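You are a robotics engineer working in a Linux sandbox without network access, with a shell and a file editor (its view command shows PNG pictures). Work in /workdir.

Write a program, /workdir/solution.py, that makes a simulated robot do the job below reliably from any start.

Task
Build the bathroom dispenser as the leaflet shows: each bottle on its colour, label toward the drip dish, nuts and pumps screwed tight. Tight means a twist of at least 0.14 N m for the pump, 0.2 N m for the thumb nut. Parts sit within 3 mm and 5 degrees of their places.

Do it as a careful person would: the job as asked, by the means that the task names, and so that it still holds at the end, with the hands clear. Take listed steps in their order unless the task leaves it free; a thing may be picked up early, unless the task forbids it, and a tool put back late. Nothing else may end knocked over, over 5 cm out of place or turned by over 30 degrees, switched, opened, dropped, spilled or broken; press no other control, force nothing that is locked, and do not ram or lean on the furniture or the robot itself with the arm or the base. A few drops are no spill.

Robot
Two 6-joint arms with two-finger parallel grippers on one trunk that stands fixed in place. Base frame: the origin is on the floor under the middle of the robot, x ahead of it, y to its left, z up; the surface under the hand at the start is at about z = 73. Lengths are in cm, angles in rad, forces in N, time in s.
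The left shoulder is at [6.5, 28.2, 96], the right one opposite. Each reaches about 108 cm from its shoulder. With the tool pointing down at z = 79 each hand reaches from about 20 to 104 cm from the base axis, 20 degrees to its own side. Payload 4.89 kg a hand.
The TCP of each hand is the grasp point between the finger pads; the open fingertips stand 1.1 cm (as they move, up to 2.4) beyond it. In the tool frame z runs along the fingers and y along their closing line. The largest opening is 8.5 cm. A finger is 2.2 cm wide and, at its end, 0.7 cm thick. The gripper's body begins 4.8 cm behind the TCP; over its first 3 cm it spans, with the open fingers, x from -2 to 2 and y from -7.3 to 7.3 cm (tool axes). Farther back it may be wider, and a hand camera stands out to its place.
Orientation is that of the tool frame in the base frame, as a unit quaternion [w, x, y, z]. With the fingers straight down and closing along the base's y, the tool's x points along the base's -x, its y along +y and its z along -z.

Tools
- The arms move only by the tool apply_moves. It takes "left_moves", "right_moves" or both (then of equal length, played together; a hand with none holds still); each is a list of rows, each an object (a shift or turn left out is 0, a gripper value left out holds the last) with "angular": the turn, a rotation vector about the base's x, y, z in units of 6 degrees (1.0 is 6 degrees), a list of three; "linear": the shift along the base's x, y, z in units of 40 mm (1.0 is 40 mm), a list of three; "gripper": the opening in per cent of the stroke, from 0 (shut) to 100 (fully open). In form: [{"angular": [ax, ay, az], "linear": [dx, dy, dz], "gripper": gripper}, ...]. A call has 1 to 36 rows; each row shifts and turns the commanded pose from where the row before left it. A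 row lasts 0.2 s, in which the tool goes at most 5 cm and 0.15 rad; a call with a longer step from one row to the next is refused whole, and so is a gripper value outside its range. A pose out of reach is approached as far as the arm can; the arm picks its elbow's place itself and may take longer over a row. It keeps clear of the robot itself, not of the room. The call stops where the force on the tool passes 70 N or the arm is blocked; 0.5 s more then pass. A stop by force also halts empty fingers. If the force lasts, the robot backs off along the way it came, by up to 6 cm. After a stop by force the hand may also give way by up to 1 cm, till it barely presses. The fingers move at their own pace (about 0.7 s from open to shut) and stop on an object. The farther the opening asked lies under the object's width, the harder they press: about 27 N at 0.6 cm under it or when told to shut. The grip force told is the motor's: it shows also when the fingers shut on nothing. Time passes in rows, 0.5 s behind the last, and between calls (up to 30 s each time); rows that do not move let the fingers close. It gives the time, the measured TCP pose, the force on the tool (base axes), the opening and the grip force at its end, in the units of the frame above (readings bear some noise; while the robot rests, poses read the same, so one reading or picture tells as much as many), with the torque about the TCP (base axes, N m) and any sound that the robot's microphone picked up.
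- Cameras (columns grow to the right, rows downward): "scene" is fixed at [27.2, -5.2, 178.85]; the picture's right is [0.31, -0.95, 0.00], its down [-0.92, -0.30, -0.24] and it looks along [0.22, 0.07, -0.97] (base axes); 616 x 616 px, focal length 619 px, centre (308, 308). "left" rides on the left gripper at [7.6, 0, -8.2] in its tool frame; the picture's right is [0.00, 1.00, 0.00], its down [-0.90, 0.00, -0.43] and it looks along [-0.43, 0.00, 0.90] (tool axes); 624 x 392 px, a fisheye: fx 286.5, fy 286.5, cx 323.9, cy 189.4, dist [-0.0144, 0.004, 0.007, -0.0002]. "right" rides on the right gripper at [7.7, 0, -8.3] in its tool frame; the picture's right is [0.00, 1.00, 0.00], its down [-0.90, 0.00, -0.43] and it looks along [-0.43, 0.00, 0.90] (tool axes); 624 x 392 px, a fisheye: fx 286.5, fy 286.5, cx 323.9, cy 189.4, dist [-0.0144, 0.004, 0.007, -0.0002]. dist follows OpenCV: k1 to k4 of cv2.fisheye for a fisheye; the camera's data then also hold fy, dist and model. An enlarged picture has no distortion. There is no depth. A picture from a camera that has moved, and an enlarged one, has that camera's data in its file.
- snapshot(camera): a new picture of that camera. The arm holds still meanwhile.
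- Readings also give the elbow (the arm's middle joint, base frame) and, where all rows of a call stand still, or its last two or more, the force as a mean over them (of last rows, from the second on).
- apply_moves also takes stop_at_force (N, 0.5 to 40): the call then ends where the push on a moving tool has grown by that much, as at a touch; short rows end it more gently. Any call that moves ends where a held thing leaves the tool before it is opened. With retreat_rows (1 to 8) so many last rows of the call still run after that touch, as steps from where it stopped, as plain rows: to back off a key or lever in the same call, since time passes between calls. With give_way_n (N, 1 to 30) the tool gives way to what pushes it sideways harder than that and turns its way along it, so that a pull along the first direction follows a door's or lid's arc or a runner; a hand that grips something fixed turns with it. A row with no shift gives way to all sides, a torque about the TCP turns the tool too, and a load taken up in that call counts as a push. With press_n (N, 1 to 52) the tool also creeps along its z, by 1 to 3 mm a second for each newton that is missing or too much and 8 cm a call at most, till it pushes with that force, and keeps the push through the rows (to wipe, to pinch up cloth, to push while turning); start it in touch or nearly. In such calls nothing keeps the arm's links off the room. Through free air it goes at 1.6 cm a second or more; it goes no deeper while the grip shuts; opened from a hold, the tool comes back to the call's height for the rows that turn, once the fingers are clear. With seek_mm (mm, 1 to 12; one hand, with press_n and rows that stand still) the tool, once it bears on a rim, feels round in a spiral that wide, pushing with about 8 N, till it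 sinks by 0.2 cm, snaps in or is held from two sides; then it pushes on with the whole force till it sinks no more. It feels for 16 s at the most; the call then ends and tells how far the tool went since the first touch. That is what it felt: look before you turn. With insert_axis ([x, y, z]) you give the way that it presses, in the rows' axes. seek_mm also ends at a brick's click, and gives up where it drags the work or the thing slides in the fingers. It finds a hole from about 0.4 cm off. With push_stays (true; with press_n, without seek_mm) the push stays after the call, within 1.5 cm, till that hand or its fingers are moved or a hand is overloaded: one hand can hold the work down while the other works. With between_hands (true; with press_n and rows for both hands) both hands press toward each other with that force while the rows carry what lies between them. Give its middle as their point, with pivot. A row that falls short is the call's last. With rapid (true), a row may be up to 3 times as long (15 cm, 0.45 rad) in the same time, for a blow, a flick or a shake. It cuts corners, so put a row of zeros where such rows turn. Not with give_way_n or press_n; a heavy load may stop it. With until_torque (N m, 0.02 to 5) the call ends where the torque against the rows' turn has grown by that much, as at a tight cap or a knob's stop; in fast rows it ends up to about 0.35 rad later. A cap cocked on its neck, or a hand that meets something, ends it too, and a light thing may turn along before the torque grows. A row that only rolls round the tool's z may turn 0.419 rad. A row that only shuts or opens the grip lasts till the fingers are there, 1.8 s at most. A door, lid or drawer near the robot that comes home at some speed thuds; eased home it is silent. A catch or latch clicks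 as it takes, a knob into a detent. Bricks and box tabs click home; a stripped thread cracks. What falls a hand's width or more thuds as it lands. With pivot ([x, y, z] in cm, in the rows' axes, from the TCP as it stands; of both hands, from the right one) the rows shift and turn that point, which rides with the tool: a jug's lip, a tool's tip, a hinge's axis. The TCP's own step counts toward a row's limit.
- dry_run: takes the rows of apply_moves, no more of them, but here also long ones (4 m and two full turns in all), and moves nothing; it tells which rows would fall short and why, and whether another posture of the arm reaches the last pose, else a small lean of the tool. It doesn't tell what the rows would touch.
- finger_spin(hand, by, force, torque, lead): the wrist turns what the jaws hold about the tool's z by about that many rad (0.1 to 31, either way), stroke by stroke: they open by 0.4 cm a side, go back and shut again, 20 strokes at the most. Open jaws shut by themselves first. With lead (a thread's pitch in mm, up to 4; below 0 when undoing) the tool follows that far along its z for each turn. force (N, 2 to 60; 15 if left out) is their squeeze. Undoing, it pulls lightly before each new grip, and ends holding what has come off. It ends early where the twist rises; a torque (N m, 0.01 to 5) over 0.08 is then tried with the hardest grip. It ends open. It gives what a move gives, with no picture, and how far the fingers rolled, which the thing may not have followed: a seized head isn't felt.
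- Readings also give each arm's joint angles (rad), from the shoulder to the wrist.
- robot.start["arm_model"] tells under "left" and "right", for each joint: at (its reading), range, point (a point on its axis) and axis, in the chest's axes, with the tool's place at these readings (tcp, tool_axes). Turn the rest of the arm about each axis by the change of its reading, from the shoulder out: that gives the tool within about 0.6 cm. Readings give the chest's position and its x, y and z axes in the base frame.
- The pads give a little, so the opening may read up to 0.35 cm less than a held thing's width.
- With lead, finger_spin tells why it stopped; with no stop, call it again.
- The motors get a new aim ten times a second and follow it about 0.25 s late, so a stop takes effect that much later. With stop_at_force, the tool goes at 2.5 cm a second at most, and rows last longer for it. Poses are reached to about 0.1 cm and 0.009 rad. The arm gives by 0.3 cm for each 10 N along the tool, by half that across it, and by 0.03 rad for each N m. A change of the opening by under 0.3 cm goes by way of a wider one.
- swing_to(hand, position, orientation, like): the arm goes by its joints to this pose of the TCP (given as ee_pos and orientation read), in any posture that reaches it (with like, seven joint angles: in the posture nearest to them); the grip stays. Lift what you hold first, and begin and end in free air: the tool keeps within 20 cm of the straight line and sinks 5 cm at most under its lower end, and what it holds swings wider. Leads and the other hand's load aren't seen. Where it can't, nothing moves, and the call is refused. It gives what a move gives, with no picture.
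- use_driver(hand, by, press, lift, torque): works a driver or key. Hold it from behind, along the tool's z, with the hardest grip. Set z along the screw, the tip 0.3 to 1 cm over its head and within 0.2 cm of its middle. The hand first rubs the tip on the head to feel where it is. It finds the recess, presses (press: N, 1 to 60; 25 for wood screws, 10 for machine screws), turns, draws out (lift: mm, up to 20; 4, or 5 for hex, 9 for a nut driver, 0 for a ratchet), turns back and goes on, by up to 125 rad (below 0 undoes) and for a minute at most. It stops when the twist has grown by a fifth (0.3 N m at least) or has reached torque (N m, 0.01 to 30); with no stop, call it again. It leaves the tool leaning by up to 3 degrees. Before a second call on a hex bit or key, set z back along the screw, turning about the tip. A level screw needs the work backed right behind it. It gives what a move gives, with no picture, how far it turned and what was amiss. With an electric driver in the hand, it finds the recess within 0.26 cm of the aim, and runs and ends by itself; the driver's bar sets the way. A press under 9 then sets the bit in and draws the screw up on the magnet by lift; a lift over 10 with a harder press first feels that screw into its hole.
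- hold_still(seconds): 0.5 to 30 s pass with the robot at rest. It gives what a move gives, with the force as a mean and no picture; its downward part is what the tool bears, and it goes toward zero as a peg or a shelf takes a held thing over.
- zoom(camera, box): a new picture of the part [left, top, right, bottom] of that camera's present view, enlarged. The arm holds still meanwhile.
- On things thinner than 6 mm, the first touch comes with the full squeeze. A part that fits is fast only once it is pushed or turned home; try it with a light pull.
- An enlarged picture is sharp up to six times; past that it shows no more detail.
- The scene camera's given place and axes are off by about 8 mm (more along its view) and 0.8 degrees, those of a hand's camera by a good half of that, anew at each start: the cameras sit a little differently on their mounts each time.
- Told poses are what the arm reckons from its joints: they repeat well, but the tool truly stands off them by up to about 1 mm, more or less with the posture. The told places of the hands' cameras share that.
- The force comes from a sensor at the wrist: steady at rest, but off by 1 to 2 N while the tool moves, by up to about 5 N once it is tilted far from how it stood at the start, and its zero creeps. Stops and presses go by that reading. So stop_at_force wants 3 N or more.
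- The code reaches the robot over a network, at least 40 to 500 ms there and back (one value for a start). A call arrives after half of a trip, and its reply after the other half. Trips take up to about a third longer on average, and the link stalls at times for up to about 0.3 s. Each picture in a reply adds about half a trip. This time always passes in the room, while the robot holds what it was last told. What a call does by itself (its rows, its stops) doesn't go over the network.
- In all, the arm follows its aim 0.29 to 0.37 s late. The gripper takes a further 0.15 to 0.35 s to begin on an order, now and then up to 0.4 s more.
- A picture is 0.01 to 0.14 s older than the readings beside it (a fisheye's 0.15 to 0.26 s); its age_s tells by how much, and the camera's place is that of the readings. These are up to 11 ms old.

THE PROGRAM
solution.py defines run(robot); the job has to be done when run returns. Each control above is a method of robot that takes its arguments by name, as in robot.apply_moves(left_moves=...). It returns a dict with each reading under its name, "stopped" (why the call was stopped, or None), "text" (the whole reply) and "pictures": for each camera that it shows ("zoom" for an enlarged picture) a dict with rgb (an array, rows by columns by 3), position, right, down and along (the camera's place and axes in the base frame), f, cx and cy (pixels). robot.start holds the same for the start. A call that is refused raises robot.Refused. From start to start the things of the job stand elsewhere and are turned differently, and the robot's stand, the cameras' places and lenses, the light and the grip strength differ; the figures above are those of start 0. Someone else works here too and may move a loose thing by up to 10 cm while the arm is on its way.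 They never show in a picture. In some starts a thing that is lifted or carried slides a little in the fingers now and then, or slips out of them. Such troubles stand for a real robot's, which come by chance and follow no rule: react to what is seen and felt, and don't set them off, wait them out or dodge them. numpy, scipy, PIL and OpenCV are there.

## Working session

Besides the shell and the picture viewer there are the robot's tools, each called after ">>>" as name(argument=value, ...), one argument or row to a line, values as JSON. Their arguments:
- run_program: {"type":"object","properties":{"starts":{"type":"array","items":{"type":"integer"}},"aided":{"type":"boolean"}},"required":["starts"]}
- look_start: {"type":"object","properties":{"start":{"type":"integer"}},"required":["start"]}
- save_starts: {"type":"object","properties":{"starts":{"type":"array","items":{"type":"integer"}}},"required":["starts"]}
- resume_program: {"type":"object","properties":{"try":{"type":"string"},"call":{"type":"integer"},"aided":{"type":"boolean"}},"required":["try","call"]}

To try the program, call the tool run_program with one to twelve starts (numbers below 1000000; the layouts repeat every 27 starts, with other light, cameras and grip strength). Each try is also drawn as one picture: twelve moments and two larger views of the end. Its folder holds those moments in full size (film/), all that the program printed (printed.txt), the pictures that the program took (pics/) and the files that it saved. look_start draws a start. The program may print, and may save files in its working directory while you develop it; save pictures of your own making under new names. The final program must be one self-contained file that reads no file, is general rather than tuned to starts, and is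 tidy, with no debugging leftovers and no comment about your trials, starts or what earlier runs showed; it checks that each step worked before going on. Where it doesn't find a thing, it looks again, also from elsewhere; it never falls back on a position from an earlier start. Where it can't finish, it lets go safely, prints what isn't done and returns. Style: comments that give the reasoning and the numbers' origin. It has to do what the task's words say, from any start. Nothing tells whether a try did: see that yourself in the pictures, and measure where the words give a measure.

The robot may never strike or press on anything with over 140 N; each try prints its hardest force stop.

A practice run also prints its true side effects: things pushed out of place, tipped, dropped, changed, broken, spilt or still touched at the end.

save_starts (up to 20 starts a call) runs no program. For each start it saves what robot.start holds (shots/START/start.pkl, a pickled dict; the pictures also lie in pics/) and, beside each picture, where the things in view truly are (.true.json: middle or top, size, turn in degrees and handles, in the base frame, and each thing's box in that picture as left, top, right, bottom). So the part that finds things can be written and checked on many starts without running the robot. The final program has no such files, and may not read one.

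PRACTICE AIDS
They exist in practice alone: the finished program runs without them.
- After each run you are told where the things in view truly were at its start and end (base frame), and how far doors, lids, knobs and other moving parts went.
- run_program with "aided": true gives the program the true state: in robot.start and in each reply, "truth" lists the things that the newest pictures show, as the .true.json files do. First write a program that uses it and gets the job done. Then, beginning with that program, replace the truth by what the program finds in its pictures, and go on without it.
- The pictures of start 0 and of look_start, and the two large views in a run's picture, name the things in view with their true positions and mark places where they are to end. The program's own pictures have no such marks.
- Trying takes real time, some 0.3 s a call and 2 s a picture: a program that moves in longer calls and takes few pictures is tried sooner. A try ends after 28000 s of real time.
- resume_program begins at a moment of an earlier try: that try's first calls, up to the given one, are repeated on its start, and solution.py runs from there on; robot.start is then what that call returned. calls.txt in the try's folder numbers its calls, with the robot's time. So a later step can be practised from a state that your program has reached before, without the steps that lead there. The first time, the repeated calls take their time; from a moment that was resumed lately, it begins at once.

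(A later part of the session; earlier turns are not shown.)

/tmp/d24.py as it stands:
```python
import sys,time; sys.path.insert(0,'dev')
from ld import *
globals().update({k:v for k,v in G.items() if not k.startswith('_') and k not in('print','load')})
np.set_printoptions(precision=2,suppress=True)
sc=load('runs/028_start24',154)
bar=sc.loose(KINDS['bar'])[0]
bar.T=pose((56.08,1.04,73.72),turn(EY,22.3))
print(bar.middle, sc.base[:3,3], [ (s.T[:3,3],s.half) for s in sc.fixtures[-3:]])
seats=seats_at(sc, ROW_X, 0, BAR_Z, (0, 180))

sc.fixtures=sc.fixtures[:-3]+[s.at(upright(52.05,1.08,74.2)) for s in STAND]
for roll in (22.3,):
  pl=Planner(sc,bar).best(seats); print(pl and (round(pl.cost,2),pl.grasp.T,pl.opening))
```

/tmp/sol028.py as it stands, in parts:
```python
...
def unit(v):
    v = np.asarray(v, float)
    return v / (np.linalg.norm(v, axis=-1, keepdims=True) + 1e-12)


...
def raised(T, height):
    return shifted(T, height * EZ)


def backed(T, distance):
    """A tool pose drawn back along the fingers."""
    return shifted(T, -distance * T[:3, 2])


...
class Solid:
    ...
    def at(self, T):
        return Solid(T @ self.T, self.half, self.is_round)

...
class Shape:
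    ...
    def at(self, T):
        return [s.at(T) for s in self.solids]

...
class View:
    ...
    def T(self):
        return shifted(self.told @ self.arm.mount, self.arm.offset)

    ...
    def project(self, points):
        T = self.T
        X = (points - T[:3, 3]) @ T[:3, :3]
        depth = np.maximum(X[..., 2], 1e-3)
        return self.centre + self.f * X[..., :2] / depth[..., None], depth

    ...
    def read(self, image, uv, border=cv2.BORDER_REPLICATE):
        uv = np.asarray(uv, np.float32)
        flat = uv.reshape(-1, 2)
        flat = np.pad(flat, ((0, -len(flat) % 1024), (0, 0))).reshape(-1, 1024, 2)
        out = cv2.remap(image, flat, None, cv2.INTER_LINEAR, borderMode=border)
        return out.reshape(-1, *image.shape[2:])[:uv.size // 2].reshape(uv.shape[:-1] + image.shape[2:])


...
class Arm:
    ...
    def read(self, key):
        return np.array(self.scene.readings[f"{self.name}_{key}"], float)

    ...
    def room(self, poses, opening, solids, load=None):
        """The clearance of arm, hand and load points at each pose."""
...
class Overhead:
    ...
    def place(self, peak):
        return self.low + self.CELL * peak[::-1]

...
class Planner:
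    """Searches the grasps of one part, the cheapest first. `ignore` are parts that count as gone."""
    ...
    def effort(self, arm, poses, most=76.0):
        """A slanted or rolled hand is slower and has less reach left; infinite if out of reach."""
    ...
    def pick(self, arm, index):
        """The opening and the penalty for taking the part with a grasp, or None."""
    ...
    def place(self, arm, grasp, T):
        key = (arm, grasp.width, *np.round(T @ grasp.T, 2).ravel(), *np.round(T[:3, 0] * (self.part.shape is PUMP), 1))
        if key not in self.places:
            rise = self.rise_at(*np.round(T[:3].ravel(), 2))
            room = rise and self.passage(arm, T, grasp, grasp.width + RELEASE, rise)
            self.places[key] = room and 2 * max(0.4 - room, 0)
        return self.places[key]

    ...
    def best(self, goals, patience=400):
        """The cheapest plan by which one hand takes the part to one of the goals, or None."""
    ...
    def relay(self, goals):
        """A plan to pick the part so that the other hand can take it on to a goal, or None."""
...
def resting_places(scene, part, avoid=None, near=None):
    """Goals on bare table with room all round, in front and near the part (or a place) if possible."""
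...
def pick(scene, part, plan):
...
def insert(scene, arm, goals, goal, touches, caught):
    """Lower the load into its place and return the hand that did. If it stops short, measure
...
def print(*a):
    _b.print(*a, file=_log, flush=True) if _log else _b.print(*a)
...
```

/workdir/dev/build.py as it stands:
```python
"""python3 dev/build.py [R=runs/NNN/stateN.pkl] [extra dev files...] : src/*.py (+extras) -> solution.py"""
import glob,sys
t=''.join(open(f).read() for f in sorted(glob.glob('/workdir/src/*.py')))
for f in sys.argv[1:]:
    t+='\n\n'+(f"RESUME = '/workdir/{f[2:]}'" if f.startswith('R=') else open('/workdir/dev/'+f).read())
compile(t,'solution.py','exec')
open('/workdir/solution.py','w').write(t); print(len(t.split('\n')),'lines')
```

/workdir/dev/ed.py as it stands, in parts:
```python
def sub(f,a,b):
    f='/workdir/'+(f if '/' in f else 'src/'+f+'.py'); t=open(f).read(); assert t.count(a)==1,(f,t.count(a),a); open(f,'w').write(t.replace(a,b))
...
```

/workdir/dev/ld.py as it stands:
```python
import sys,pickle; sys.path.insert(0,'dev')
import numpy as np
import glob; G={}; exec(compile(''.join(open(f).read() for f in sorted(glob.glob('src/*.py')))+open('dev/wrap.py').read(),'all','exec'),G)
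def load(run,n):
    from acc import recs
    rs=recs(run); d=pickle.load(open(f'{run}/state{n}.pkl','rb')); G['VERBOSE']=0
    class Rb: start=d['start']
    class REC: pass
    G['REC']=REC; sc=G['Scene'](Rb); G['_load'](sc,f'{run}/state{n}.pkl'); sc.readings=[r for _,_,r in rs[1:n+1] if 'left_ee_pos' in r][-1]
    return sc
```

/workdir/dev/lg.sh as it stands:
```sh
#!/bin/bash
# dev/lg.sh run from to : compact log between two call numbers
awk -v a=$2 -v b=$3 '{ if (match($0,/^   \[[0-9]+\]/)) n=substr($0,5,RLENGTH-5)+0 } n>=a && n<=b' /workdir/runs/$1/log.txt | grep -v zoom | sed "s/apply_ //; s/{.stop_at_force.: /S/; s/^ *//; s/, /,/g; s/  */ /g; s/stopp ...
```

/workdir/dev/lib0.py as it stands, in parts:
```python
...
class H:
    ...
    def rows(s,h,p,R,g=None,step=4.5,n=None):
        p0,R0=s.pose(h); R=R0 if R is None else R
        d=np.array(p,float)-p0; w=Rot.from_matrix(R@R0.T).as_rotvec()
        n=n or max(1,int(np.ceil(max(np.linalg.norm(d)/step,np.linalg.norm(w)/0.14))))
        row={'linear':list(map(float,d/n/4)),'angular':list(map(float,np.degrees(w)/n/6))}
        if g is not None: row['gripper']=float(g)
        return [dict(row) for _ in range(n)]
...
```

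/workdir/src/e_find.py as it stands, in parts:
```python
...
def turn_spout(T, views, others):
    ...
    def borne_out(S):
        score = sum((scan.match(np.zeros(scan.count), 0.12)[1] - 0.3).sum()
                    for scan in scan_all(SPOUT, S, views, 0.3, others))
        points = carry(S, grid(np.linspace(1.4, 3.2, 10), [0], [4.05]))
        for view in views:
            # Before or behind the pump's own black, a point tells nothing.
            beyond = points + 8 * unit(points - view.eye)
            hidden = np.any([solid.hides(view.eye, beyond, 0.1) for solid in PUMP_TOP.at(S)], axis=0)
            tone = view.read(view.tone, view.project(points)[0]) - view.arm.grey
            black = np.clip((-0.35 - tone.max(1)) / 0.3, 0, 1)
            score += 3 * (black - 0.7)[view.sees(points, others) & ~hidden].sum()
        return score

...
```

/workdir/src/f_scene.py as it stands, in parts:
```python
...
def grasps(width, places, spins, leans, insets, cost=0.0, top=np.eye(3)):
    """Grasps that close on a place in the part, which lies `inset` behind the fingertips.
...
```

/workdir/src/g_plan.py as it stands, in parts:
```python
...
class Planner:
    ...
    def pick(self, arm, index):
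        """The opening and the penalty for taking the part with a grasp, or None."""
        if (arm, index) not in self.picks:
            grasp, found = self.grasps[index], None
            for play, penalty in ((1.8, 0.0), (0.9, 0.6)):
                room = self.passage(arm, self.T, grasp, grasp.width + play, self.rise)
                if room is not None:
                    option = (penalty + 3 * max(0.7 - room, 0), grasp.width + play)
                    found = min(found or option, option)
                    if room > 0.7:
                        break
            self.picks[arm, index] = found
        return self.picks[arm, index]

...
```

```bash
cd /workdir; cat src/d_arm.py; cat src/b_models.py
```

```text
# ----------------------------------------------------------------------------
# The arms
# ----------------------------------------------------------------------------
class Trouble(Exception):
    """A step went wrong; the caller looks again and tries anew."""


class Failure(Exception):
    """A step cannot be done."""


class Arm:
    """One arm with its gripper and camera. Poses are in the frame that both arms share."""

    ROLL_LIMIT = 164.0  # the last joint stops at 170 degrees

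    def __init__(self, scene, name):
        self.scene, self.name, self.side = scene, name, 1 if name == "left" else -1
        start = scene.readings
        model = start["arm_model"][name]
        point, axis = np.array(model["point"]), np.array(model["axis"])
        self.root = point[0] + start["chest position"]
        self.upper = np.linalg.norm(np.cross(point[3] - point[1], axis[1]))
        self.fore = np.linalg.norm(np.cross(point[4] - point[3], axis[1]))
        self.inward = abs((point[5] - point[0]) @ axis[1])
        self.wrist = abs((point[6] - point[5]) @ axis[5])
        self.hand = np.linalg.norm(np.cross(model["tcp"] - point[5], axis[5]))
        self.limits = np.array(model["range"])
        # Calibration finds what the told positions lack, how the camera sits on its mount,
        # and the tone in which it shows the table.
        self.offset, self.mount, self.grey = np.zeros(3), np.eye(4), np.zeros(3)
        self.lens = start["pictures"][name]
        self.camera = inverse(self.tool) @ View(self.lens, self).told
        self.load = None  # the part in the fingers
        self.barred = []  # tool poses that the arm turned out not to get to
        self.other = None

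    def read(self, key):
        return np.array(self.scene.readings[f"{self.name}_{key}"], float)

    @property
    def tool(self):
        w, *xyz = self.read("orientation")
        return pose(self.read("ee_pos") + self.offset, Rotation.from_quat([*xyz, w]).as_matrix())

    @property
    def opening(self):
        return float(np.clip(self.read("opening"), 0, FULL_OPENING))

    # -- kinematics --
    def plane(self, wrist, z):
        """The arm's forward direction, the normal of its plane, and the second wrist axis."""
        r = wrist - self.root
        lean = np.arcsin(np.minimum(self.inward / np.hypot(r[:, 0], r[:, 1]), 1))
        psi = np.arctan2(r[:, 1], r[:, 0]) + self.side * lean
        forward = np.c_[np.cos(psi), np.sin(psi), 0 * psi]
        normal = np.cross(EZ, forward)
        return forward, normal, unit(np.cross(z, normal))

    def posture(self, poses):
        """For each pose: whether the arm reaches it in its elbow-up posture, the roll of
        the last joint, and the chain of points from the elbow to the flange."""
        poses = np.reshape(poses, (-1, 4, 4))
        x, z = poses[:, :3, 0], poses[:, :3, 2]
        wrist = poses[:, :3, 3] - self.hand * z
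        forward, normal, axis = self.plane(wrist, z)
        end = wrist - self.wrist * axis + self.side * self.inward * normal
        r, h = ((end - self.root) * forward).sum(1), end[:, 2] - self.root[2]
        a, b = self.upper, self.fore
        bend = np.arccos(np.clip((r * r + h * h - a * a - b * b) / (2 * a * b), -1, 1))
        lift = np.arctan2(r, h) - np.arctan2(b * np.sin(bend), a + b * np.cos(bend))
        pitch = lift + bend - np.arctan2(-axis[:, 2], (axis * forward).sum(1))
        roll = np.degrees(np.arctan2((np.cross(x, axis) * z).sum(1), -(x * axis).sum(1)))
        elbow = self.root + a * (np.sin(lift)[:, None] * forward + np.cos(lift)[:, None] * EZ)
        # Keep away from the stretched elbow, the wrist's singular, sideways pose, and the trunk.
        ok = (bend > 0.3) & (np.abs((z * normal).sum(1)) < 0.9) & (np.hypot(elbow[:, 0], elbow[:, 1]) > 22)
        ok &= np.abs(roll) < self.ROLL_LIMIT
        for angle, (low, high) in zip((lift, bend, pitch), self.limits[[1, 3, 4]]):
            ok &= (angle > low + 0.1) & (angle < high - 0.1)
        for T in self.barred:
            ok &= (np.linalg.norm(wrist - backed(T, self.hand)[:3, 3], axis=1) > 4) | (z @ T[:3, 2] < 0.97)
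        return ok, roll, np.stack([elbow, end, wrist - self.wrist * axis, wrist, wrist + 8 * z], 1)

    def reaches(self, poses):
        return self.posture(poses)[0].all()

    def roll_at(self, T):
        return self.posture(T)[1][0]

    def solids(self, tool=None):
        """The arm as it stands, or with the tool at a pose; its joint housings are 12 cm wide."""
        tool = self.tool if tool is None else tool
        chain = self.posture(tool)[2][0]
        links = [rod(p - 5 * unit(q - p), q + 5 * unit(q - p), 6.0) for p, q in zip(chain, chain[1:4])]
        load = [] if self.load is None else self.load.shape.at(tool @ self.load.in_hand)
        return links + [rod(chain[3], chain[4], 5.0)] + [solid.at(tool) for solid in gripper_solids(self.opening)] + load

    def room(self, poses, opening, solids, load=None):
        """The clearance of arm, hand and load points at each pose."""
        poses = np.reshape(poses, (-1, 4, 4))
        chain = self.posture(poses)[2]
        skin, room = gripper_skin(round(opening, 1))
        if load is not None:
            skin, room = np.vstack([skin, load]), np.r_[room, np.zeros(len(load))]
        share = np.linspace(0, 1, 6)[:, None, None, None]
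        links = np.concatenate(share * chain[:, 1:] + (1 - share) * chain[:, :-1], axis=1)
        return np.minimum(clearance(carry_all(poses, skin), solids, room), clearance(links, solids, 6.5))

    def stretch(self, A, B, step=4.5):
        """Poses from A to B. The roll goes the way that the last joint can, and a sine
        profile eases both ends, since the arm follows late and would cut corners."""
        rolls = self.posture([A, B])[1]
        swing = angle_between(A[:3, 2], B[:3, 2])
        pivot = unit(np.cross(A[:3, 2], B[:3, 2])) * np.radians(swing)
        n = int(max(gap(A, B)[0] / step, swing / 8, abs(rolls[1] - rolls[0]) / 8)) + 1
        while True:
            s = np.arange(n + 1) / n
            s = s - 0.5 * np.sin(2 * np.pi * s) / (2 * np.pi) * min(1, 6 / n)
            p = A[:3, 3] + np.outer(s, B[:3, 3] - A[:3, 3])
            z = Rotation.from_rotvec(np.outer(s, pivot)).apply(A[:3, 2].copy())
            roll = np.radians(rolls[0] + s * (rolls[1] - rolls[0]))
            x = Rotation.from_rotvec(roll[:, None] * z).apply(-self.plane(p - self.hand * z, z)[2])
            poses = [pose(pi, frame(zi, xi)) for pi, zi, xi in zip(p, z, x)]
            # A row may go 5 cm and 8.6 degrees.
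            if n > 150 or all(np.less(gap(a, b), (4.9, 8.4)).all() for a, b in zip(poses, poses[1:])):
                return poses[1:]
            n += 1

    # -- moves --
    def call(self, control, **arguments):
        try:
            reply = getattr(self.scene.robot, control)(**arguments)
        except self.scene.robot.Refused as refusal:
            raise Trouble(f"{control} was refused: {refusal}")
        if f"{self.name}_ee_pos" in reply:
            self.scene.readings = reply
        return reply

    def play(self, poses, opening=None, rest=0, **options):
        """Go through the poses, one row each, and rest; return why the arm stopped, if it did."""
        rows = [{"linear": ((b[:3, 3] - a[:3, 3]) / 4).tolist(),
                 "angular": (np.degrees(rotvec(b[:3, :3] @ a[:3, :3].T)) / 6).tolist()}
                for a, b in zip([self.tool, *poses], poses)] + [{} for _ in range(rest)]
        if opening is not None:
            rows[0]["gripper"] = float(np.clip(100 * opening / FULL_OPENING, 0, 100))
        for first in range(0, len(rows), 36):
            stopped = self.call("apply_moves", **{f"{self.name}_moves": rows[first:first + 36]},
                                **options)["stopped"]
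            if stopped:
                return stopped
        return None

    def grip(self, opening):
        self.play([], opening, rest=1)

    def straight(self, goal, step, **options):
        start = self.tool
        distance, angle = gap(start, goal)
        n = int(max(distance / step, angle / 8)) + 1
        return self.play([between(start, goal, (k + 1) / n) for k in range(n)], **options)

    def roll(self, degrees, lead=0.0, step=22.0, **options):
        """Turn about the fingers' axis, clockwise as the hand sees it, and follow a thread's lead."""
        start, n = self.tool, int(abs(degrees) / step) + 1
        return self.play([start @ upright(0, 0, lead * angle / 360, angle)
                          for angle in np.linspace(0, degrees, n + 1)[1:]], **options)

    def detours(self, start, goal):
        """Lists of stops from one pose to another: straight; up, across and down; back along the
        fingers; through the open space before the arm; and, with a load, low or round a bend."""
        def over(T, lift, back=0):
            return shifted(T, (top + lift - T[2, 3]) * EZ - back * unit(T[:3, 3] - self.root) * (1, 1, 0))

        top = max(start[2, 3], goal[2, 3])
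        middle = pose((58, 20 * self.side, self.scene.table + 36), DOWN)
        ends = [[over(start, *how), over(goal, *how)] for how in grid((0, 5, 10, 16, 24), (0, 8, 18, -10))]
        ends += [[backed(start, a), backed(goal, b)] for a, b in grid((0, 12), (0, 12))]
        vias = [[], *ends, *[[first, middle, last] for first, last in ends[4:20:4] + ends[20:]]]
        if self.load is None:
            return [[start, *stops, goal] for stops in vias]
        for share, lift in grid((0.4, 0.7), (0, 5, 10)):
            low = shifted(start, share * (goal - start)[:3, 3] * (1, 1, 0) + 1.5 * EZ)
            vias.append([raised(start, 1.5), low, over(low, lift), over(goal, lift)])
        aside = unit(np.cross(EZ, (goal - start)[:3, 3]))
        for share, distance, lift in grid((0.5, 0.8), (-12, -6, 6, 12), (0, 6)):
            bend = over(shifted(between(start, goal, share), distance * aside), lift)
            vias.append([over(start, lift), bend, over(goal, lift)])
        return sorted(([start, *stops, goal] for stops in vias), key=self.hazard)

    def hazard(self, stops):
        """A way's length, weighted by what a fall of the load would do there: it should be
        carried low, and 12 cm or more from the table's edge."""
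        edge, total = np.percentile(self.scene.bare[:, 0], 2), 0.0
        for a, b in zip(stops, stops[1:]):
            x, _, z = np.linspace(*[carry(T @ self.load.in_hand, self.load.shape.middle) for T in (a, b)], 10).T
            weight = 0.5 + (z - self.scene.table) / 10 + np.clip(edge + 12 - x, 0, None) / 2
            total += weight.mean() * (gap(a, b)[0] + 2)
        return total

    def route(self, start, goal, opening, narrow=False):
        """A clear way to the goal, as one pose for each row, or None."""
        solids = self.scene.ground() + self.scene.things() + self.other.solids()
        load = None if self.load is None else carry(self.load.in_hand, self.load.shape.skin(0.8))
        ends = self.room([start, goal], opening, solids, load)
        if ends[1] < (-0.3 if narrow else 0) or not self.reaches(goal):
            return None
        options = []
        for stops in self.detours(start, goal):
            legs = [self.stretch(a, b) for a, b in zip(stops, stops[1:]) if max(gap(a, b)) > 0.01]
            poses = [T for leg in legs for T in leg + leg[-1:]][:-1] or [goal]
            fine = np.array([between(a, b, s) for a, b in zip([start, *poses], poses) for s in (0.5, 1)])
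            # The arm may stand a little outside its usual range, but not leave it on the way.
            if not self.reaches(fine[min(self.posture(fine)[0].argmax(), 8):]):
                continue
            # A way should have 2 cm of room, except near an end that has less itself.
            near = [end - 0.1 + 0.25 * np.linalg.norm(fine[:, :3, 3] - T[:3, 3], axis=1)
                    for end, T in zip(ends, (start, goal))]
            room = self.room(fine, opening, solids, load)
            tight = room[room < np.minimum(2.0, np.minimum(*near))]
            if not len(tight):
                return poses
            options.append((tight.min() - 0.002 * len(poses), poses))
        room, poses = max(options, key=lambda option: option[0], default=(-np.inf, None))
        if not narrow or room < min(0.4, ends.min() - 0.3):
            return None
        # A narrow way is taken at a third of the speed, at which the arm keeps to it.
        return [between(a, b, s) for a, b in zip([start, *poses], poses) for s in (1 / 3, 2 / 3, 1)]

    def travel(self, goal, opening=None, exact=True):
        """Go to the goal through free air. A goal that the arm does not get to is not chosen again."""
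        widest = self.opening if opening is None else max(opening, self.opening)
        poses = self.route(self.tool, goal, widest) or self.route(self.tool, goal, opening or widest, narrow=True)
        stopped = poses and self.play(poses, opening, rest=2)
        if stopped:
            raise Trouble(f"the {self.name} arm was {stopped.split(';')[0]}")
        if not np.less(gap(self.tool, goal), (1.0, 3.0)).all():
            self.barred.append(goal)
            if exact or not poses:
                raise Trouble(f"the {self.name} arm {'fell short' if poses else 'has no clear way'}")

    def parking_place(self):
        """Beside the base and out of the other arm's way, with a side view of the space above it."""
        if self.scene.base is None:
            return pose(self.root + (32, 8 * self.side, 16), DOWN)
        return self.viewpoint(self.scene.base[:3, 3] + (ROW_X, 0, 15), 50, -70 * self.side, 30)

    def park(self):
        place = self.parking_place()
        if max(gap(self.tool, place)) > 3:
            self.barred = [T for T in self.barred if gap(T, place)[0] > 8]
            self.travel(place, FULL_OPENING if self.load is None else None)

    # -- the camera --
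    def viewpoint(self, target, distance, azimuth, elevation, facing=None):
        """The tool pose from which the camera looks at the target in this direction,
        with the hand turned to face that way or another."""
        right = turn(EZ, azimuth if facing is None else facing) @ EY
        R = frame(turn(EZ, azimuth) @ turn(EY, elevation) @ EX, right)
        return pose(target - distance * R[:, 2], R) @ inverse(self.camera)

    def shoot(self, target=None, radius=0.0):
        """An enlarged picture of the ball round the target, or of the view's whole middle."""
        lens = self.lens
        size = np.array(lens["rgb"].shape[1::-1])
        middle, half = np.array([lens["cx"], lens["cy"]]), 160.0
        if target is not None:
            x = carry(inverse(self.tool @ self.camera @ self.mount), target)
            # In the fisheye the distance from the centre is the angle; 52 px is sixfold.
            middle = middle + lens["f"] * np.radians(angle_between(x, EZ)) * unit(x[:2])
            half = np.clip(lens["f"] * np.arctan2(radius, np.linalg.norm(x)), 52, 180)
        middle = np.clip(middle, half, size - half)
        box_ = np.rint(np.r_[middle - half, middle + half]).astype(int).tolist()
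        picture = self.call("zoom", camera=self.name, box=box_)["pictures"]["zoom"]
        view = View(picture, self)
        view.tool = self.tool
        view.hand = [solid.at(self.tool) for solid in gripper_solids(self.opening)[:-2]] + self.other.solids()
        return view


# ----------------------------------------------------------------------------
# Models. The sizes were measured by fitting these edges to calibrated pictures.
# Each origin is the middle of the underside, unless said otherwise.
# ----------------------------------------------------------------------------
def walls(hx, hy, thickness, z, x=0.0, y=0.0):
    return [wall for s in (-1, 1) for wall in (
        box((x + s * hx, x + s * (hx - thickness)), (y - hy, y + hy), z),
        box((x - hx, x + hx), (y + s * hy, y + s * (hy - thickness)), z))]


def rim(hx, hy, thickness, z, x=0.0, y=0.0):
    return np.vstack([rectangle(hx - inset, hy - inset, z, x, y) for inset in (0, thickness)])


def block(hx, hy, height):
    """The solid and the twelve edges of a block."""
    uprights = [line((x, y, 0), (x, y, height)) for x, y in grid((-hx, hx), (-hy, hy))]
    return (box((-hx, hx), (-hy, hy), (0, height)),
            np.vstack([rectangle(hx, hy, 0), rectangle(hx, hy, height), *uprights]))


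# The base's x runs from the dish to the bottles, its y along the row of bottles.
PLATE, ROW_X, DISH_X = 2.0, 2.6, -3.5
POCKET_Y, POST_Y = (6.0, 0.0, -6.0), (11.6, -11.6)
POST_TOP, SLEEVE_HEIGHT, BAR_THICKNESS, NECK_TOP = 14.4, 10.5, 0.8, 12.8
BAR_Z = PLATE + SLEEVE_HEIGHT
NECK_OVERLAP = 0.9  # a pump's collar goes this far over the neck before it rests on the thread
NUT_WIDTH, PUMP_WIDTH = 2.65, 3.25

BASE = Shape(
    [box((-6, 6), (-13.5, 13.5), (0, PLATE)), *walls(2.18, 8.88, 0.19, (PLATE, 2.7), DISH_X),
     *[wall for y in POCKET_Y for wall in walls(2.68, 2.68, 0.14, (PLATE, 3.3), ROW_X, y)],
     *[cylinder(0.38, (PLATE, POST_TOP - 0.1), ROW_X, y) for y in POST_Y]],
    [rectangle(5.98, 13.47, PLATE, step=0.4), rim(2.18, 8.88, 0.19, 2.7, DISH_X),
     *[rim(2.68, 2.68, 0.14, 3.3, ROW_X, y) for y in POCKET_Y],
     *[rectangle(2.0, 2.0, PLATE, ROW_X, y) for y in POCKET_Y],
     *[line((ROW_X, y, PLATE), (ROW_X, y, 13), 0.38) for y in POST_Y],
     *[circle(0.29, POST_TOP, ROW_X, y) for y in POST_Y]])

DISH = Shape([*walls(1.8, 8.5, 0.27, (0, 1.8)), box((-1.8, 1.8), (-8.5, 8.5), (0, 0.25))],
             [rim(1.8, 8.5, 0.27, 1.8), rectangle(1.8, 8.5, 0, step=0.5), rectangle(1.53, 8.23, 0.25, step=0.5)])

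# The body is 4.6 square with edges rounded by 0.3; the label is on its -x face.
BOTTLE = Shape(
    [box((-2.0, 2.0), (-2.3, 2.3), (0.3, 10.1)), box((-2.3, 2.3), (-2.0, 2.0), (0.3, 10.1)),
     box((-2.0, 2.0), (-2.0, 2.0), (0, 10.4)), cylinder(1.2, (10.4, 12.65))],
    [rectangle(2.0, 2.0, 10.1, radius=0.3), rectangle(2.0, 2.0, 0.3, radius=0.3),
     *[line((x, y, 0.5), (x, y, 10), 0.3) for x, y in grid((-2.0, 2.0), (-2.0, 2.0))],
     circle(0.87, NECK_TOP), circle(1.2, 12.66), line((0, 0, 10.6), (0, 0, 12.6), 1.2)])

SLEEVE = Shape([cylinder(0.875, (0, SLEEVE_HEIGHT))],
               [*[circle(r, z) for r in (0.875, 0.56) for z in (0, SLEEVE_HEIGHT)],
                line((0, 0, 0.1), (0, 0, SLEEVE_HEIGHT - 0.1), 0.875)])

BAR = Shape([block(2.1, 13.0, BAR_THICKNESS)[0]],
            [block(2.1, 13.0, BAR_THICKNESS)[1],
             *[circle(1.36, z, 0, y) for y in POCKET_Y for z in (0, BAR_THICKNESS)],
             *[circle(0.47, z, 0, y, 0.1) for y in POST_Y for z in (0, BAR_THICKNESS)]])

NUT = Shape([cylinder(1.32, (0, 1.39)), cylinder(0.9, (1.39, 1.74))],
            [circle(1.3, 0), circle(1.3, 1.39), circle(1.04, 1.39), circle(0.9, 1.74),
             line((0, 0, 0.1), (0, 0, 1.3), 1.32, 0.15)])

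# The pump's origin is the middle of its collar's lower rim; its spout points along x.
TUBE_LENGTH = 8.85
PUMP_SOLIDS = [cylinder(1.62, (0, 1.8)), cylinder(0.26, (-TUBE_LENGTH, 0)), cylinder(0.45, (1.8, 3.2)),
               cylinder(1.18, (3.2, 4.4)), rod((1.1, 0, 4.05), (3.35, 0, 4.05), 0.38)]
PUMP_TOP = Shape(PUMP_SOLIDS[:-1], [
    circle(1.62, 0), circle(1.62, 1.8), line((0, 0, 0.1), (0, 0, 1.7), 1.62, 0.15),
    line((0, 0, 1.9), (0, 0, 3.1), 0.45, 0.15),
    circle(1.18, 3.2), circle(1.18, 4.4), line((0, 0, 3.3), (0, 0, 4.3), 1.18, 0.15)])
PUMP_BODY = Shape(PUMP_SOLIDS[:-1], [line((0, 0, -8.6), (0, 0, 0), 0.26), circle(0.15, -TUBE_LENGTH), PUMP_TOP.edges])
SPOUT = Shape(PUMP_SOLIDS, [line((1.2, 0, 4.05), (3.2, 0, 4.05), 0.38, 0.1),
                            line((3.35, -0.25, 4.05), (3.35, 0.25, 4.05), step=0.1),
                            line((3.35, 0, 3.8), (3.35, 0, 4.3), step=0.1)])
PUMP = Shape(PUMP_SOLIDS, [PUMP_BODY.edges, SPOUT.edges])

# What else stands near the job: the holders of the pumps, the sleeves and the bar, and the leaflet.
RACK_HEIGHT, BOARD_HEIGHT, PEG_HEIGHT, STAND_HEIGHT = 9.4, 0.8, 4.0, 1.2
RACK = Shape([block(11.0, 2.0, RACK_HEIGHT)[0], box((-12.6, 12.6), (-1.6, 1.6), (0, 0.3))],
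             [block(11.0, 2.0, RACK_HEIGHT)[1], *[circle(0.4, RACK_HEIGHT, x) for x in (-7.5, 0, 7.5)]])
BOARD = [box((-6, 6), (-2, 2), (-BOARD_HEIGHT, 0)), *[cylinder(0.45, (0, PEG_HEIGHT), x) for x in (-3.5, 3.5)]]
STAND = [box((-0.85, 0.85), (-9, 9), (-STAND_HEIGHT, -0.7)),
         *[box((-2.85, 2.85), (y - 0.55, y + 0.55), (-STAND_HEIGHT, 0)) for y in (-9.2, 9.2)]]
# An A3 sheet that leans back by 30 degrees; the origin lies under its lower edge.
SHEET = pose((0, 0, 0.6), turn(EY, 30))
LEAFLET = Shape([box((0, 0.3), (-21, 21), (-0.6, 29.7)).at(SHEET), box((1, 15), (-21, 21), (0, 1))],
                [line(*carry(SHEET, ends), step=0.5) for ends in (
                    [(0, -21, 0), (0, 21, 0)], [(0, -21, 0), (0, -21, 12)], [(0, 21, 0), (0, 21, 12)])])

FULL_OPENING = 8.53


def fingertip(opening):
    """How far the tips stand beyond the TCP: they swing forward on an arc as they shut."""
    return np.interp(opening, (0, 3.4, 6.0, FULL_OPENING), (2.4, 2.28, 1.88, 1.1))


def gripper_solids(opening):
    """The hand in the tool frame, from the fingertips back; the last two carry the camera."""
    h, tip = opening / 2, fingertip(opening)
    root, knuckle = tip - 3.75, 6.3 + 0.12 * opening
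    fingers = [box((-x, x), (s * h, s * y), z) for x, y, z in (
        (1.1, h + 0.9, (tip - 1.2, tip)), (1.1, h + 1.25, (root, tip - 1.2)),
        (1.4, h + 2.3, (root - 1.0, root)), (1.95, min(h + 4.2, knuckle), (-4.8, root - 1.0)))
        for s in (-1, 1)]
    return fingers + [box((-1.95, 1.95), (-knuckle, knuckle), (-9.3, -4.8)),
                      cylinder(3.9, (-16, -8.0)), box((-5.3, -3), (-2.5, 2.5), (-12.2, -7.8)),
                      box((3, 7), (-1.5, 1.5), (-15, -10)), box((6.0, 10), (-2.3, 2.3), (-12, -7.6))]


@functools.cache
def gripper_skin(opening):
    """Points on the hand, and the room each wants: the fingers are known best."""
    solids = gripper_solids(opening)
    steps = [0.4] * 2 + [0.6] * 2 + [0.8] * 4 + [1.3] * 5
    skins = [solid.skin(step) for solid, step in zip(solids, steps)]
    room = [np.full(len(skin), 0.6 * (step - 0.4)) for skin, step in zip(skins, steps)]
    return np.vstack(skins), np.concatenate(room)


def clearance(points, solids, room=0.0, far=3.0):
    """For each row of points the least distance to the solids, less the points' room."""
    result, room = np.full(len(points), far), np.broadcast_to(room, points.shape[1])
    reach = far + room.max()
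    low, high = points.min(1) - reach, points.max(1) + reach
    for solid in solids:
        middle, half = solid.T[:3, 3], np.abs(solid.T[:3, :3]) @ solid.half
        rows = np.flatnonzero(((low < middle + half) & (high > middle - half)).all(1))
        if len(rows):
            i, j = np.nonzero((np.abs(points[rows] - middle) < half + reach).all(2))
            np.minimum.at(result, rows[i], solid.distance(points[rows[i], j]) - room[j])
    return result
```

```bash
cd /workdir; cat dev/ed.py; cat dev/spout2.py; python3 - <<'E'
import sys; sys.path.insert(0,'dev')
from ed import *
sub('e_find','''            tone = view.read(view.tone, view.project(points)[0]) - view.arm.grey
            black = np.clip((-0.35 - tone.max(1)) / 0.3, 0, 1)
''','''            # The spout's glossy middle may shine grey, so the darkest point across it counts.
            across = 0.27 * unit(np.cross(S[:3, 0], points - view.eye))
            tone = view.read(view.tone, view.project(np.array([points - across, points, points + across]))[0])
            black = np.clip((-0.35 - (tone - view.arm.grey).max(2).min(0)) / 0.3, 0, 1)
''')
E
python3 dev/build.py wrap.py; time python3 dev/spout2.py 2>&1 | tail -15
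```

```text
def sub(f,a,b):
    f='/workdir/'+(f if '/' in f else 'src/'+f+'.py'); t=open(f).read(); assert t.count(a)==1,(f,t.count(a),a); open(f,'w').write(t.replace(a,b))
def block(f,a,z,b):
    """replace from the text a up to (not including) the text z (None: the end)"""
    f='/workdir/'+(f if '/' in f else 'src/'+f+'.py'); t=open(f).read(); assert t.count(a)==1,(f,t.count(a),a); i=t.index(a); j=len(t) if z is None else t.index(z,i+1)
    open(f,'w').write(t[:i]+b+t[j:])
"""hover views before pump grips, with the true yaw"""
import sys,re,glob,pickle,os; sys.path.insert(0,'dev')
import spout
from spout import *
cases=[]
if os.path.exists('/tmp/spout2.pkl'): cases=pickle.load(open('/tmp/spout2.pkl','rb'))
else:
  for d in sorted(glob.glob('runs/028_*')):
    rs=recs(d); st=sorted(int(f[5:-4]) for f in os.listdir(d) if f.startswith('state')); last=None
    for n in range(1,len(rs)-1):
        nm,k,r=rs[n]
        if 'left_ee_pos' in r: last=r
        if nm=='zoom' and rs[n-1][0]!='zoom' and rs[n+1][0]!='zoom':
            h=k['camera']; p=np.array(last[h+'_ee_pos'])
            if abs(last[h+'_opening']-4.65)<0.1 and 95<p[2]<97:
                tr=[t for t in r.get('truth',[]) if t['name'].startswith('pump') and np.linalg.norm(np.array(t['centre'][:2])-p[:2])<2 and t['centre'][2]>83]
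                if tr: cases.append((d,max(s for s in st if s<n),[(k,{'pictures':r['pictures']})],last,[*p[:2],tr[0]['centre'][2]+2.15],tr[0]['yaw']))
  pickle.dump(cases,open('/tmp/spout2.pkl','wb'))
spout.cases=cases
if __name__=='__main__':
  print(len(cases)); print(*[f"{d[14:]}:{round(wrap(yaw_of(turn_spout(T,views,sc.things()))-yaw))}" for d,sc,views,T,yaw,slant in each()])
2748 lines
73
10:5 10:-1 10:5 10:1 10:-1 10:-3 10:-1 10:1 10:-3 14:4 14:-4 14:0 14:9 14:6 14:1 14:-1 14:-1 14:-3 15:5 15:1 15:3 15:2 15:-2 15:2 15:-2 15:-5 15:7 20:-1 20:2 20:-2 20:2 20:-3 20:3 20:-2 20:4 20:0 26:-2 26:-1 26:2 26:-2 26:2 26:-1 3:0 3:0 3:0 6:1 6:-7 6:4 6:2 6:1 6:-2 6:1 6:1 6:2 6:-3 7:4 7:6 7:-2 7:5 7:9 7:-3 7:4 7:3 7:0 8:1 8:-4 8:0 8:6 8:0 8:-3 8:2 8:1 8:-3
real	0m18.032s
user	0m18.061s
sys	0m0.127s
```

```bash
cd /workdir; cat >> /tmp/d24.py <<'E'
P=Planner(sc,bar); print('rise',P.rise)
for arm in sc.arms:
    start=P.costs+P.effort(arm,P.T@P.tools)
    ok=[(round(start[i],2),i,P.pick(arm,i)) for i in np.argsort(start) if start[i]<99 and P.pick(arm,i)]
    print(arm.name,(start<99).sum(),len(ok))
    for c,i,p in ok[:8]:
        g=P.grasps[i]; print(c,g.T[:3,3],g.T[:3,2],p,[ (P.effort(arm,(s.T@g.T)[None])[0], P.place(arm,g,s.T)) for s in seats])
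print('relay',P.relay(seats)); 
pl=P.best(resting_places(sc,bar),patience=1500); print(pl and pl.cost)
E
python3 /tmp/d24.py
```

```text
[ 56.23   1.04  74.09] [ 66.03   1.1   73.  ] [(array([ 52.05,   1.11,  73.52]), array([  1.2,  10. ,   0.6])), (array([52.04, -7.89, 73.72]), array([ 2.9,  0.7,  0.8])), (array([ 52.05,  10.11,  73.72]), array([ 2.9,  0.7,  0.8]))]
None
rise 2.0
left 518 0
right 508 0
relay None
None
```

```bash
cd /workdir; cat >> /tmp/d24.py <<'E'
arm=sc.arms[0]; start=P.costs+P.effort(arm,P.T@P.tools)
own=bar.shape.at(bar.T); rows=[]
for i in np.argsort(start):
    if start[i]>99: break
    g=P.grasps[i]; tool=P.T@g.T
    shut=[raised(tool,z) for z in (0,1.5,1,2)]; free=[backed(tool,d) for d in (0,1,2.2,4,7)]
    op=g.width+0.9
    r=[arm.room(shut,g.width,P.things).min(),arm.room(shut,g.width,P.ground).min(),arm.room(free,op,P.things).min(),arm.room(free,op,P.ground).min(),arm.room(free,op,own).min()]
    rows.append((min(r),i,r))
rows.sort(key=lambda r:-r[0])
for m,i,r in rows[:14]:
    g=P.grasps[i]; print(round(start[i],2),g.width,g.T[:3,3],g.T[:3,2],np.array(r))
print(len(P.grasps))
E
python3 /tmp/d24.py | tail -15; ls runs/028_start24/ | head -30; cat runs/028_start24/printed.txt | cut -c1-200 | tail
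```

```text
4.39 4.2 [-0.55 11.5   1.64] [ 0.41  0.   -0.91] [ 0.34  0.2  -0.1   0.33  0.35]
4.24 4.2 [-0.55 11.5   1.64] [ 0.41  0.   -0.91] [ 0.34  0.2  -0.1   0.33  0.35]
3.92 4.2 [-0.55  6.    1.64] [ 0.41  0.   -0.91] [ 0.19  0.2  -0.11  0.33  0.35]
3.73 4.2 [-0.55  6.    1.64] [ 0.41  0.   -0.91] [ 0.19  0.2  -0.11  0.33  0.35]
3.43 4.2 [-0.55  3.    1.64] [ 0.41  0.   -0.91] [ 0.19  0.2  -0.11  0.33  0.35]
3.22 4.2 [-0.55  3.    1.64] [ 0.41  0.   -0.91] [ 0.19  0.2  -0.11  0.33  0.35]
4.14 4.2 [-0.47 11.5   1.46] [ 0.41  0.   -0.91] [ 0.34  0.01 -0.11  0.13  0.37]
3.99 4.2 [-0.47 11.5   1.46] [ 0.41  0.   -0.91] [ 0.34  0.01 -0.11  0.13  0.37]
3.2 4.2 [-0.55  0.    1.64] [ 0.41  0.   -0.91] [ 0.19  0.2  -0.11  0.33  0.35]
2.96 4.2 [-0.55  0.    1.64] [ 0.41  0.   -0.91] [ 0.19  0.2  -0.11  0.33  0.35]
3.83 4.2 [-0.55 -3.    1.64] [ 0.41  0.   -0.91] [ 0.19  0.2  -0.11  0.33  0.35]
3.58 4.2 [-0.55 -3.    1.64] [ 0.41  0.   -0.91] [ 0.19  0.2  -0.11  0.33  0.35]
3.67 4.2 [-0.47  6.    1.46] [ 0.41  0.   -0.91] [ 0.03  0.01 -0.11  0.13  0.37]
3.48 4.2 [-0.47  6.    1.46] [ 0.41  0.   -0.91] [ 0.03  0.01 -0.11  0.13  0.37]
660
calls.txt
film
film.png
log.txt
pics
printed.txt
rec.pkl
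solution.py
state104.pkl
state122.pkl
state138.pkl
state154.pkl
state47.pkl
state63.pkl
state80.pkl
truth.pkl
real 801 cpu 111 mem 553 Not done, since there is no way to take hold of the bar: the lock bar, the thumb nuts, the
```

```bash
cd /workdir; python3 - <<'E'
import sys; sys.path.insert(0,'dev')
from ed import *
sub('g_plan','''((1.8, 0.0), (0.9, 0.6)):''','''((1.8, 0.0), (0.9, 0.6), (0.45, 2.0)):''')
E
python3 dev/build.py wrap.py; python3 /tmp/d24.py | head -30; dev/lg.sh 028_start10 0 2000 170 | grep -n -i -E "short|Trying|sits|holds" | head -50
```

```text
2748 lines
[ 56.23   1.04  74.09] [ 66.03   1.1   73.  ] [(array([ 52.05,   1.11,  73.52]), array([  1.2,  10. ,   0.6])), (array([52.04, -7.89, 73.72]), array([ 2.9,  0.7,  0.8])), (array([ 52.05,  10.11,  73.72]), array([ 2.9,  0.7,  0.8]))]
(np.float64(9.97), array([[-0.  ,  0.91,  0.41, -0.55],
       [ 1.  ,  0.  ,  0.  , 11.5 ],
       [-0.  ,  0.41, -0.91,  1.64],
       [ 0.  ,  0.  ,  0.  ,  1.  ]]), 4.65)
rise 2.0
left 518 14
2.96 [-0.55  0.    1.64] [ 0.41  0.   -0.91] (np.float64(3.832413866465634), 4.65) [(np.float64(1.8879636043506034), None), (np.float64(2.0624302532911907), None)]
3.2 [-0.55  0.    1.64] [ 0.41  0.   -0.91] (np.float64(3.832413866455296), 4.65) [(np.float64(2.09354302805759), None), (np.float64(1.9071734685014312), None)]
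3.22 [-0.55  3.    1.64] [ 0.41  0.   -0.91] (np.float64(3.826999702999644), 4.65) [(np.float64(1.8950758176051514), None), (np.float64(2.1916350143776357), None)]
3.43 [-0.55  3.    1.64] [ 0.41  0.   -0.91] (np.float64(3.8269997029893057), 4.65) [(np.float64(2.081351711705376), None), (np.float64(2.0212192693696966), None)]
3.58 [-0.55 -3.    1.64] [ 0.41  0.   -0.91] (np.float64(3.8378280299316243), 4.65) [(np.float64(2.001339408745747), None), (np.float64(2.053058342447335), None)]
3.73 [-0.55  6.    1.64] [ 0.41  0.   -0.91] (np.float64(3.8215855395336567), 4.65) [(np.float64(1.9028080750815668), None), (np.float64(2.320730633937772), None)]
3.83 [-0.55 -3.    1.64] [ 0.41  0.   -0.91] (np.float64(3.837828029921286), 4.65) [(np.float64(2.2253933722390795), None), (np.float64(1.9133702193877955), None)]
3.92 [-0.55  6.    1.64] [ 0.41  0.   -0.91] (np.float64(3.8215855395233156), 4.65) [(np.float64(2.068946766965022), None), (np.float64(2.135574618104532), None)]
right 508 14
2.96 [-0.55  0.    1.64] [ 0.41  0.   -0.91] (np.float64(3.832413866455296), 4.65) [(np.float64(1.8827839604349441), None), (np.float64(2.0694107998303632), None)]
3.2 [-0.55  0.    1.64] [ 0.41  0.   -0.91] (np.float64(3.832413866465634), 4.65) [(np.float64(2.1026164977606983), None), (np.float64(1.9025109547943244), None)]
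3.32 [-0.55  3.    1.64] [ 0.41  0.   -0.91] (np.float64(3.8269997029893057), 4.65) [(np.float64(1.9964940368099686), None), (np.float64(2.060176183731842), None)]
3.46 [-0.55 -3.    1.64] [ 0.41  0.   -0.91] (np.float64(3.837828029921286), 4.65) [(np.float64(1.8895364101175738), None), (np.float64(2.198464254847815), None)]
3.58 [-0.55  3.    1.64] [ 0.41  0.   -0.91] (np.float64(3.826999702999644), 4.65) [(np.float64(2.234188877063552), None), (np.float64(1.9085435316524153), None)]
3.69 [-0.55 -3.    1.64] [ 0.41  0.   -0.91] (np.float64(3.8378280299316243), 4.65) [(np.float64(2.090685080624246), None), (np.float64(2.0167147143098583), None)]
3.93 [-0.55  6.    1.64] [ 0.41  0.   -0.91] (np.float64(3.8215855395233156), 4.65) [(np.float64(2.110730485401769), None), (np.float64(2.050854669783653), None)]
3.97 [-0.55 -6.    1.64] [ 0.41  0.   -0.91] (np.float64(3.843242193387276), 4.65) [(np.float64(1.8968351243482173), None), (np.float64(2.3274719930019563), None)]
relay None
None
4.39 4.2 [-0.55 11.5   1.64] [ 0.41  0.   -0.91] [ 0.34  0.2  -0.1   0.33  0.35]
4.24 4.2 [-0.55 11.5   1.64] [ 0.41  0.   -0.91] [ 0.34  0.2  -0.1   0.33  0.35]
3.92 4.2 [-0.55  6.    1.64] [ 0.41  0.   -0.91] [ 0.19  0.2  -0.11  0.33  0.35]
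3.73 4.2 [-0.55  6.    1.64] [ 0.41  0.   -0.91] [ 0.19  0.2  -0.11  0.33  0.35]
160:The dish sits 0.1 mm and 0.4 degrees off its place.
182:The bottle sits 0.5 mm and 0.3 degrees off its place.
208:The bottle sits 0.6 mm and 0.2 degrees off its place.
236:The bottle sits 0.4 mm and 0.8 degrees off its place.
259:The sleeve sits 0.7 mm and 0.2 degrees off its place.
280:The sleeve sits 0.2 mm and 0.2 degrees off its place.
299:The bar did not go home (0.9 cm short); lifting it to try again.
308:The bar did not go home (0.5 cm short); lifting it to try again.
317:The bar did not go home (0.9 cm short); lifting it to try again.
326:The bar did not go home (0.9 cm short); lifting it to try again.
335:The bar did not go home (0.9 cm short); lifting it to try again.
344:The bar did not go home (0.9 cm short); lifting it to try again.
357:The bar sits 0.9 mm and 0.6 degrees off its place.
393:The nut holds 0.38 N m.
487:The nut holds 0.30 N m.
501:! Trying again,since the left arm fell short.
521:The pump sits 0.4 mm and 0.2 degrees off its place.
561:The pump holds 0.51 N m after 547 degrees.
587:The pump sits 0.3 mm and 0.4 degrees off its place.
623:The pump holds 0.24 N m after 538 degrees.
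627:! Trying again,since the left arm fell short.
629:! Trying again,since the left arm fell short.
649:The pump sits 0.2 mm and 0.2 degrees off its place.
687:The pump holds 0.23 N m after 542 degrees.
```

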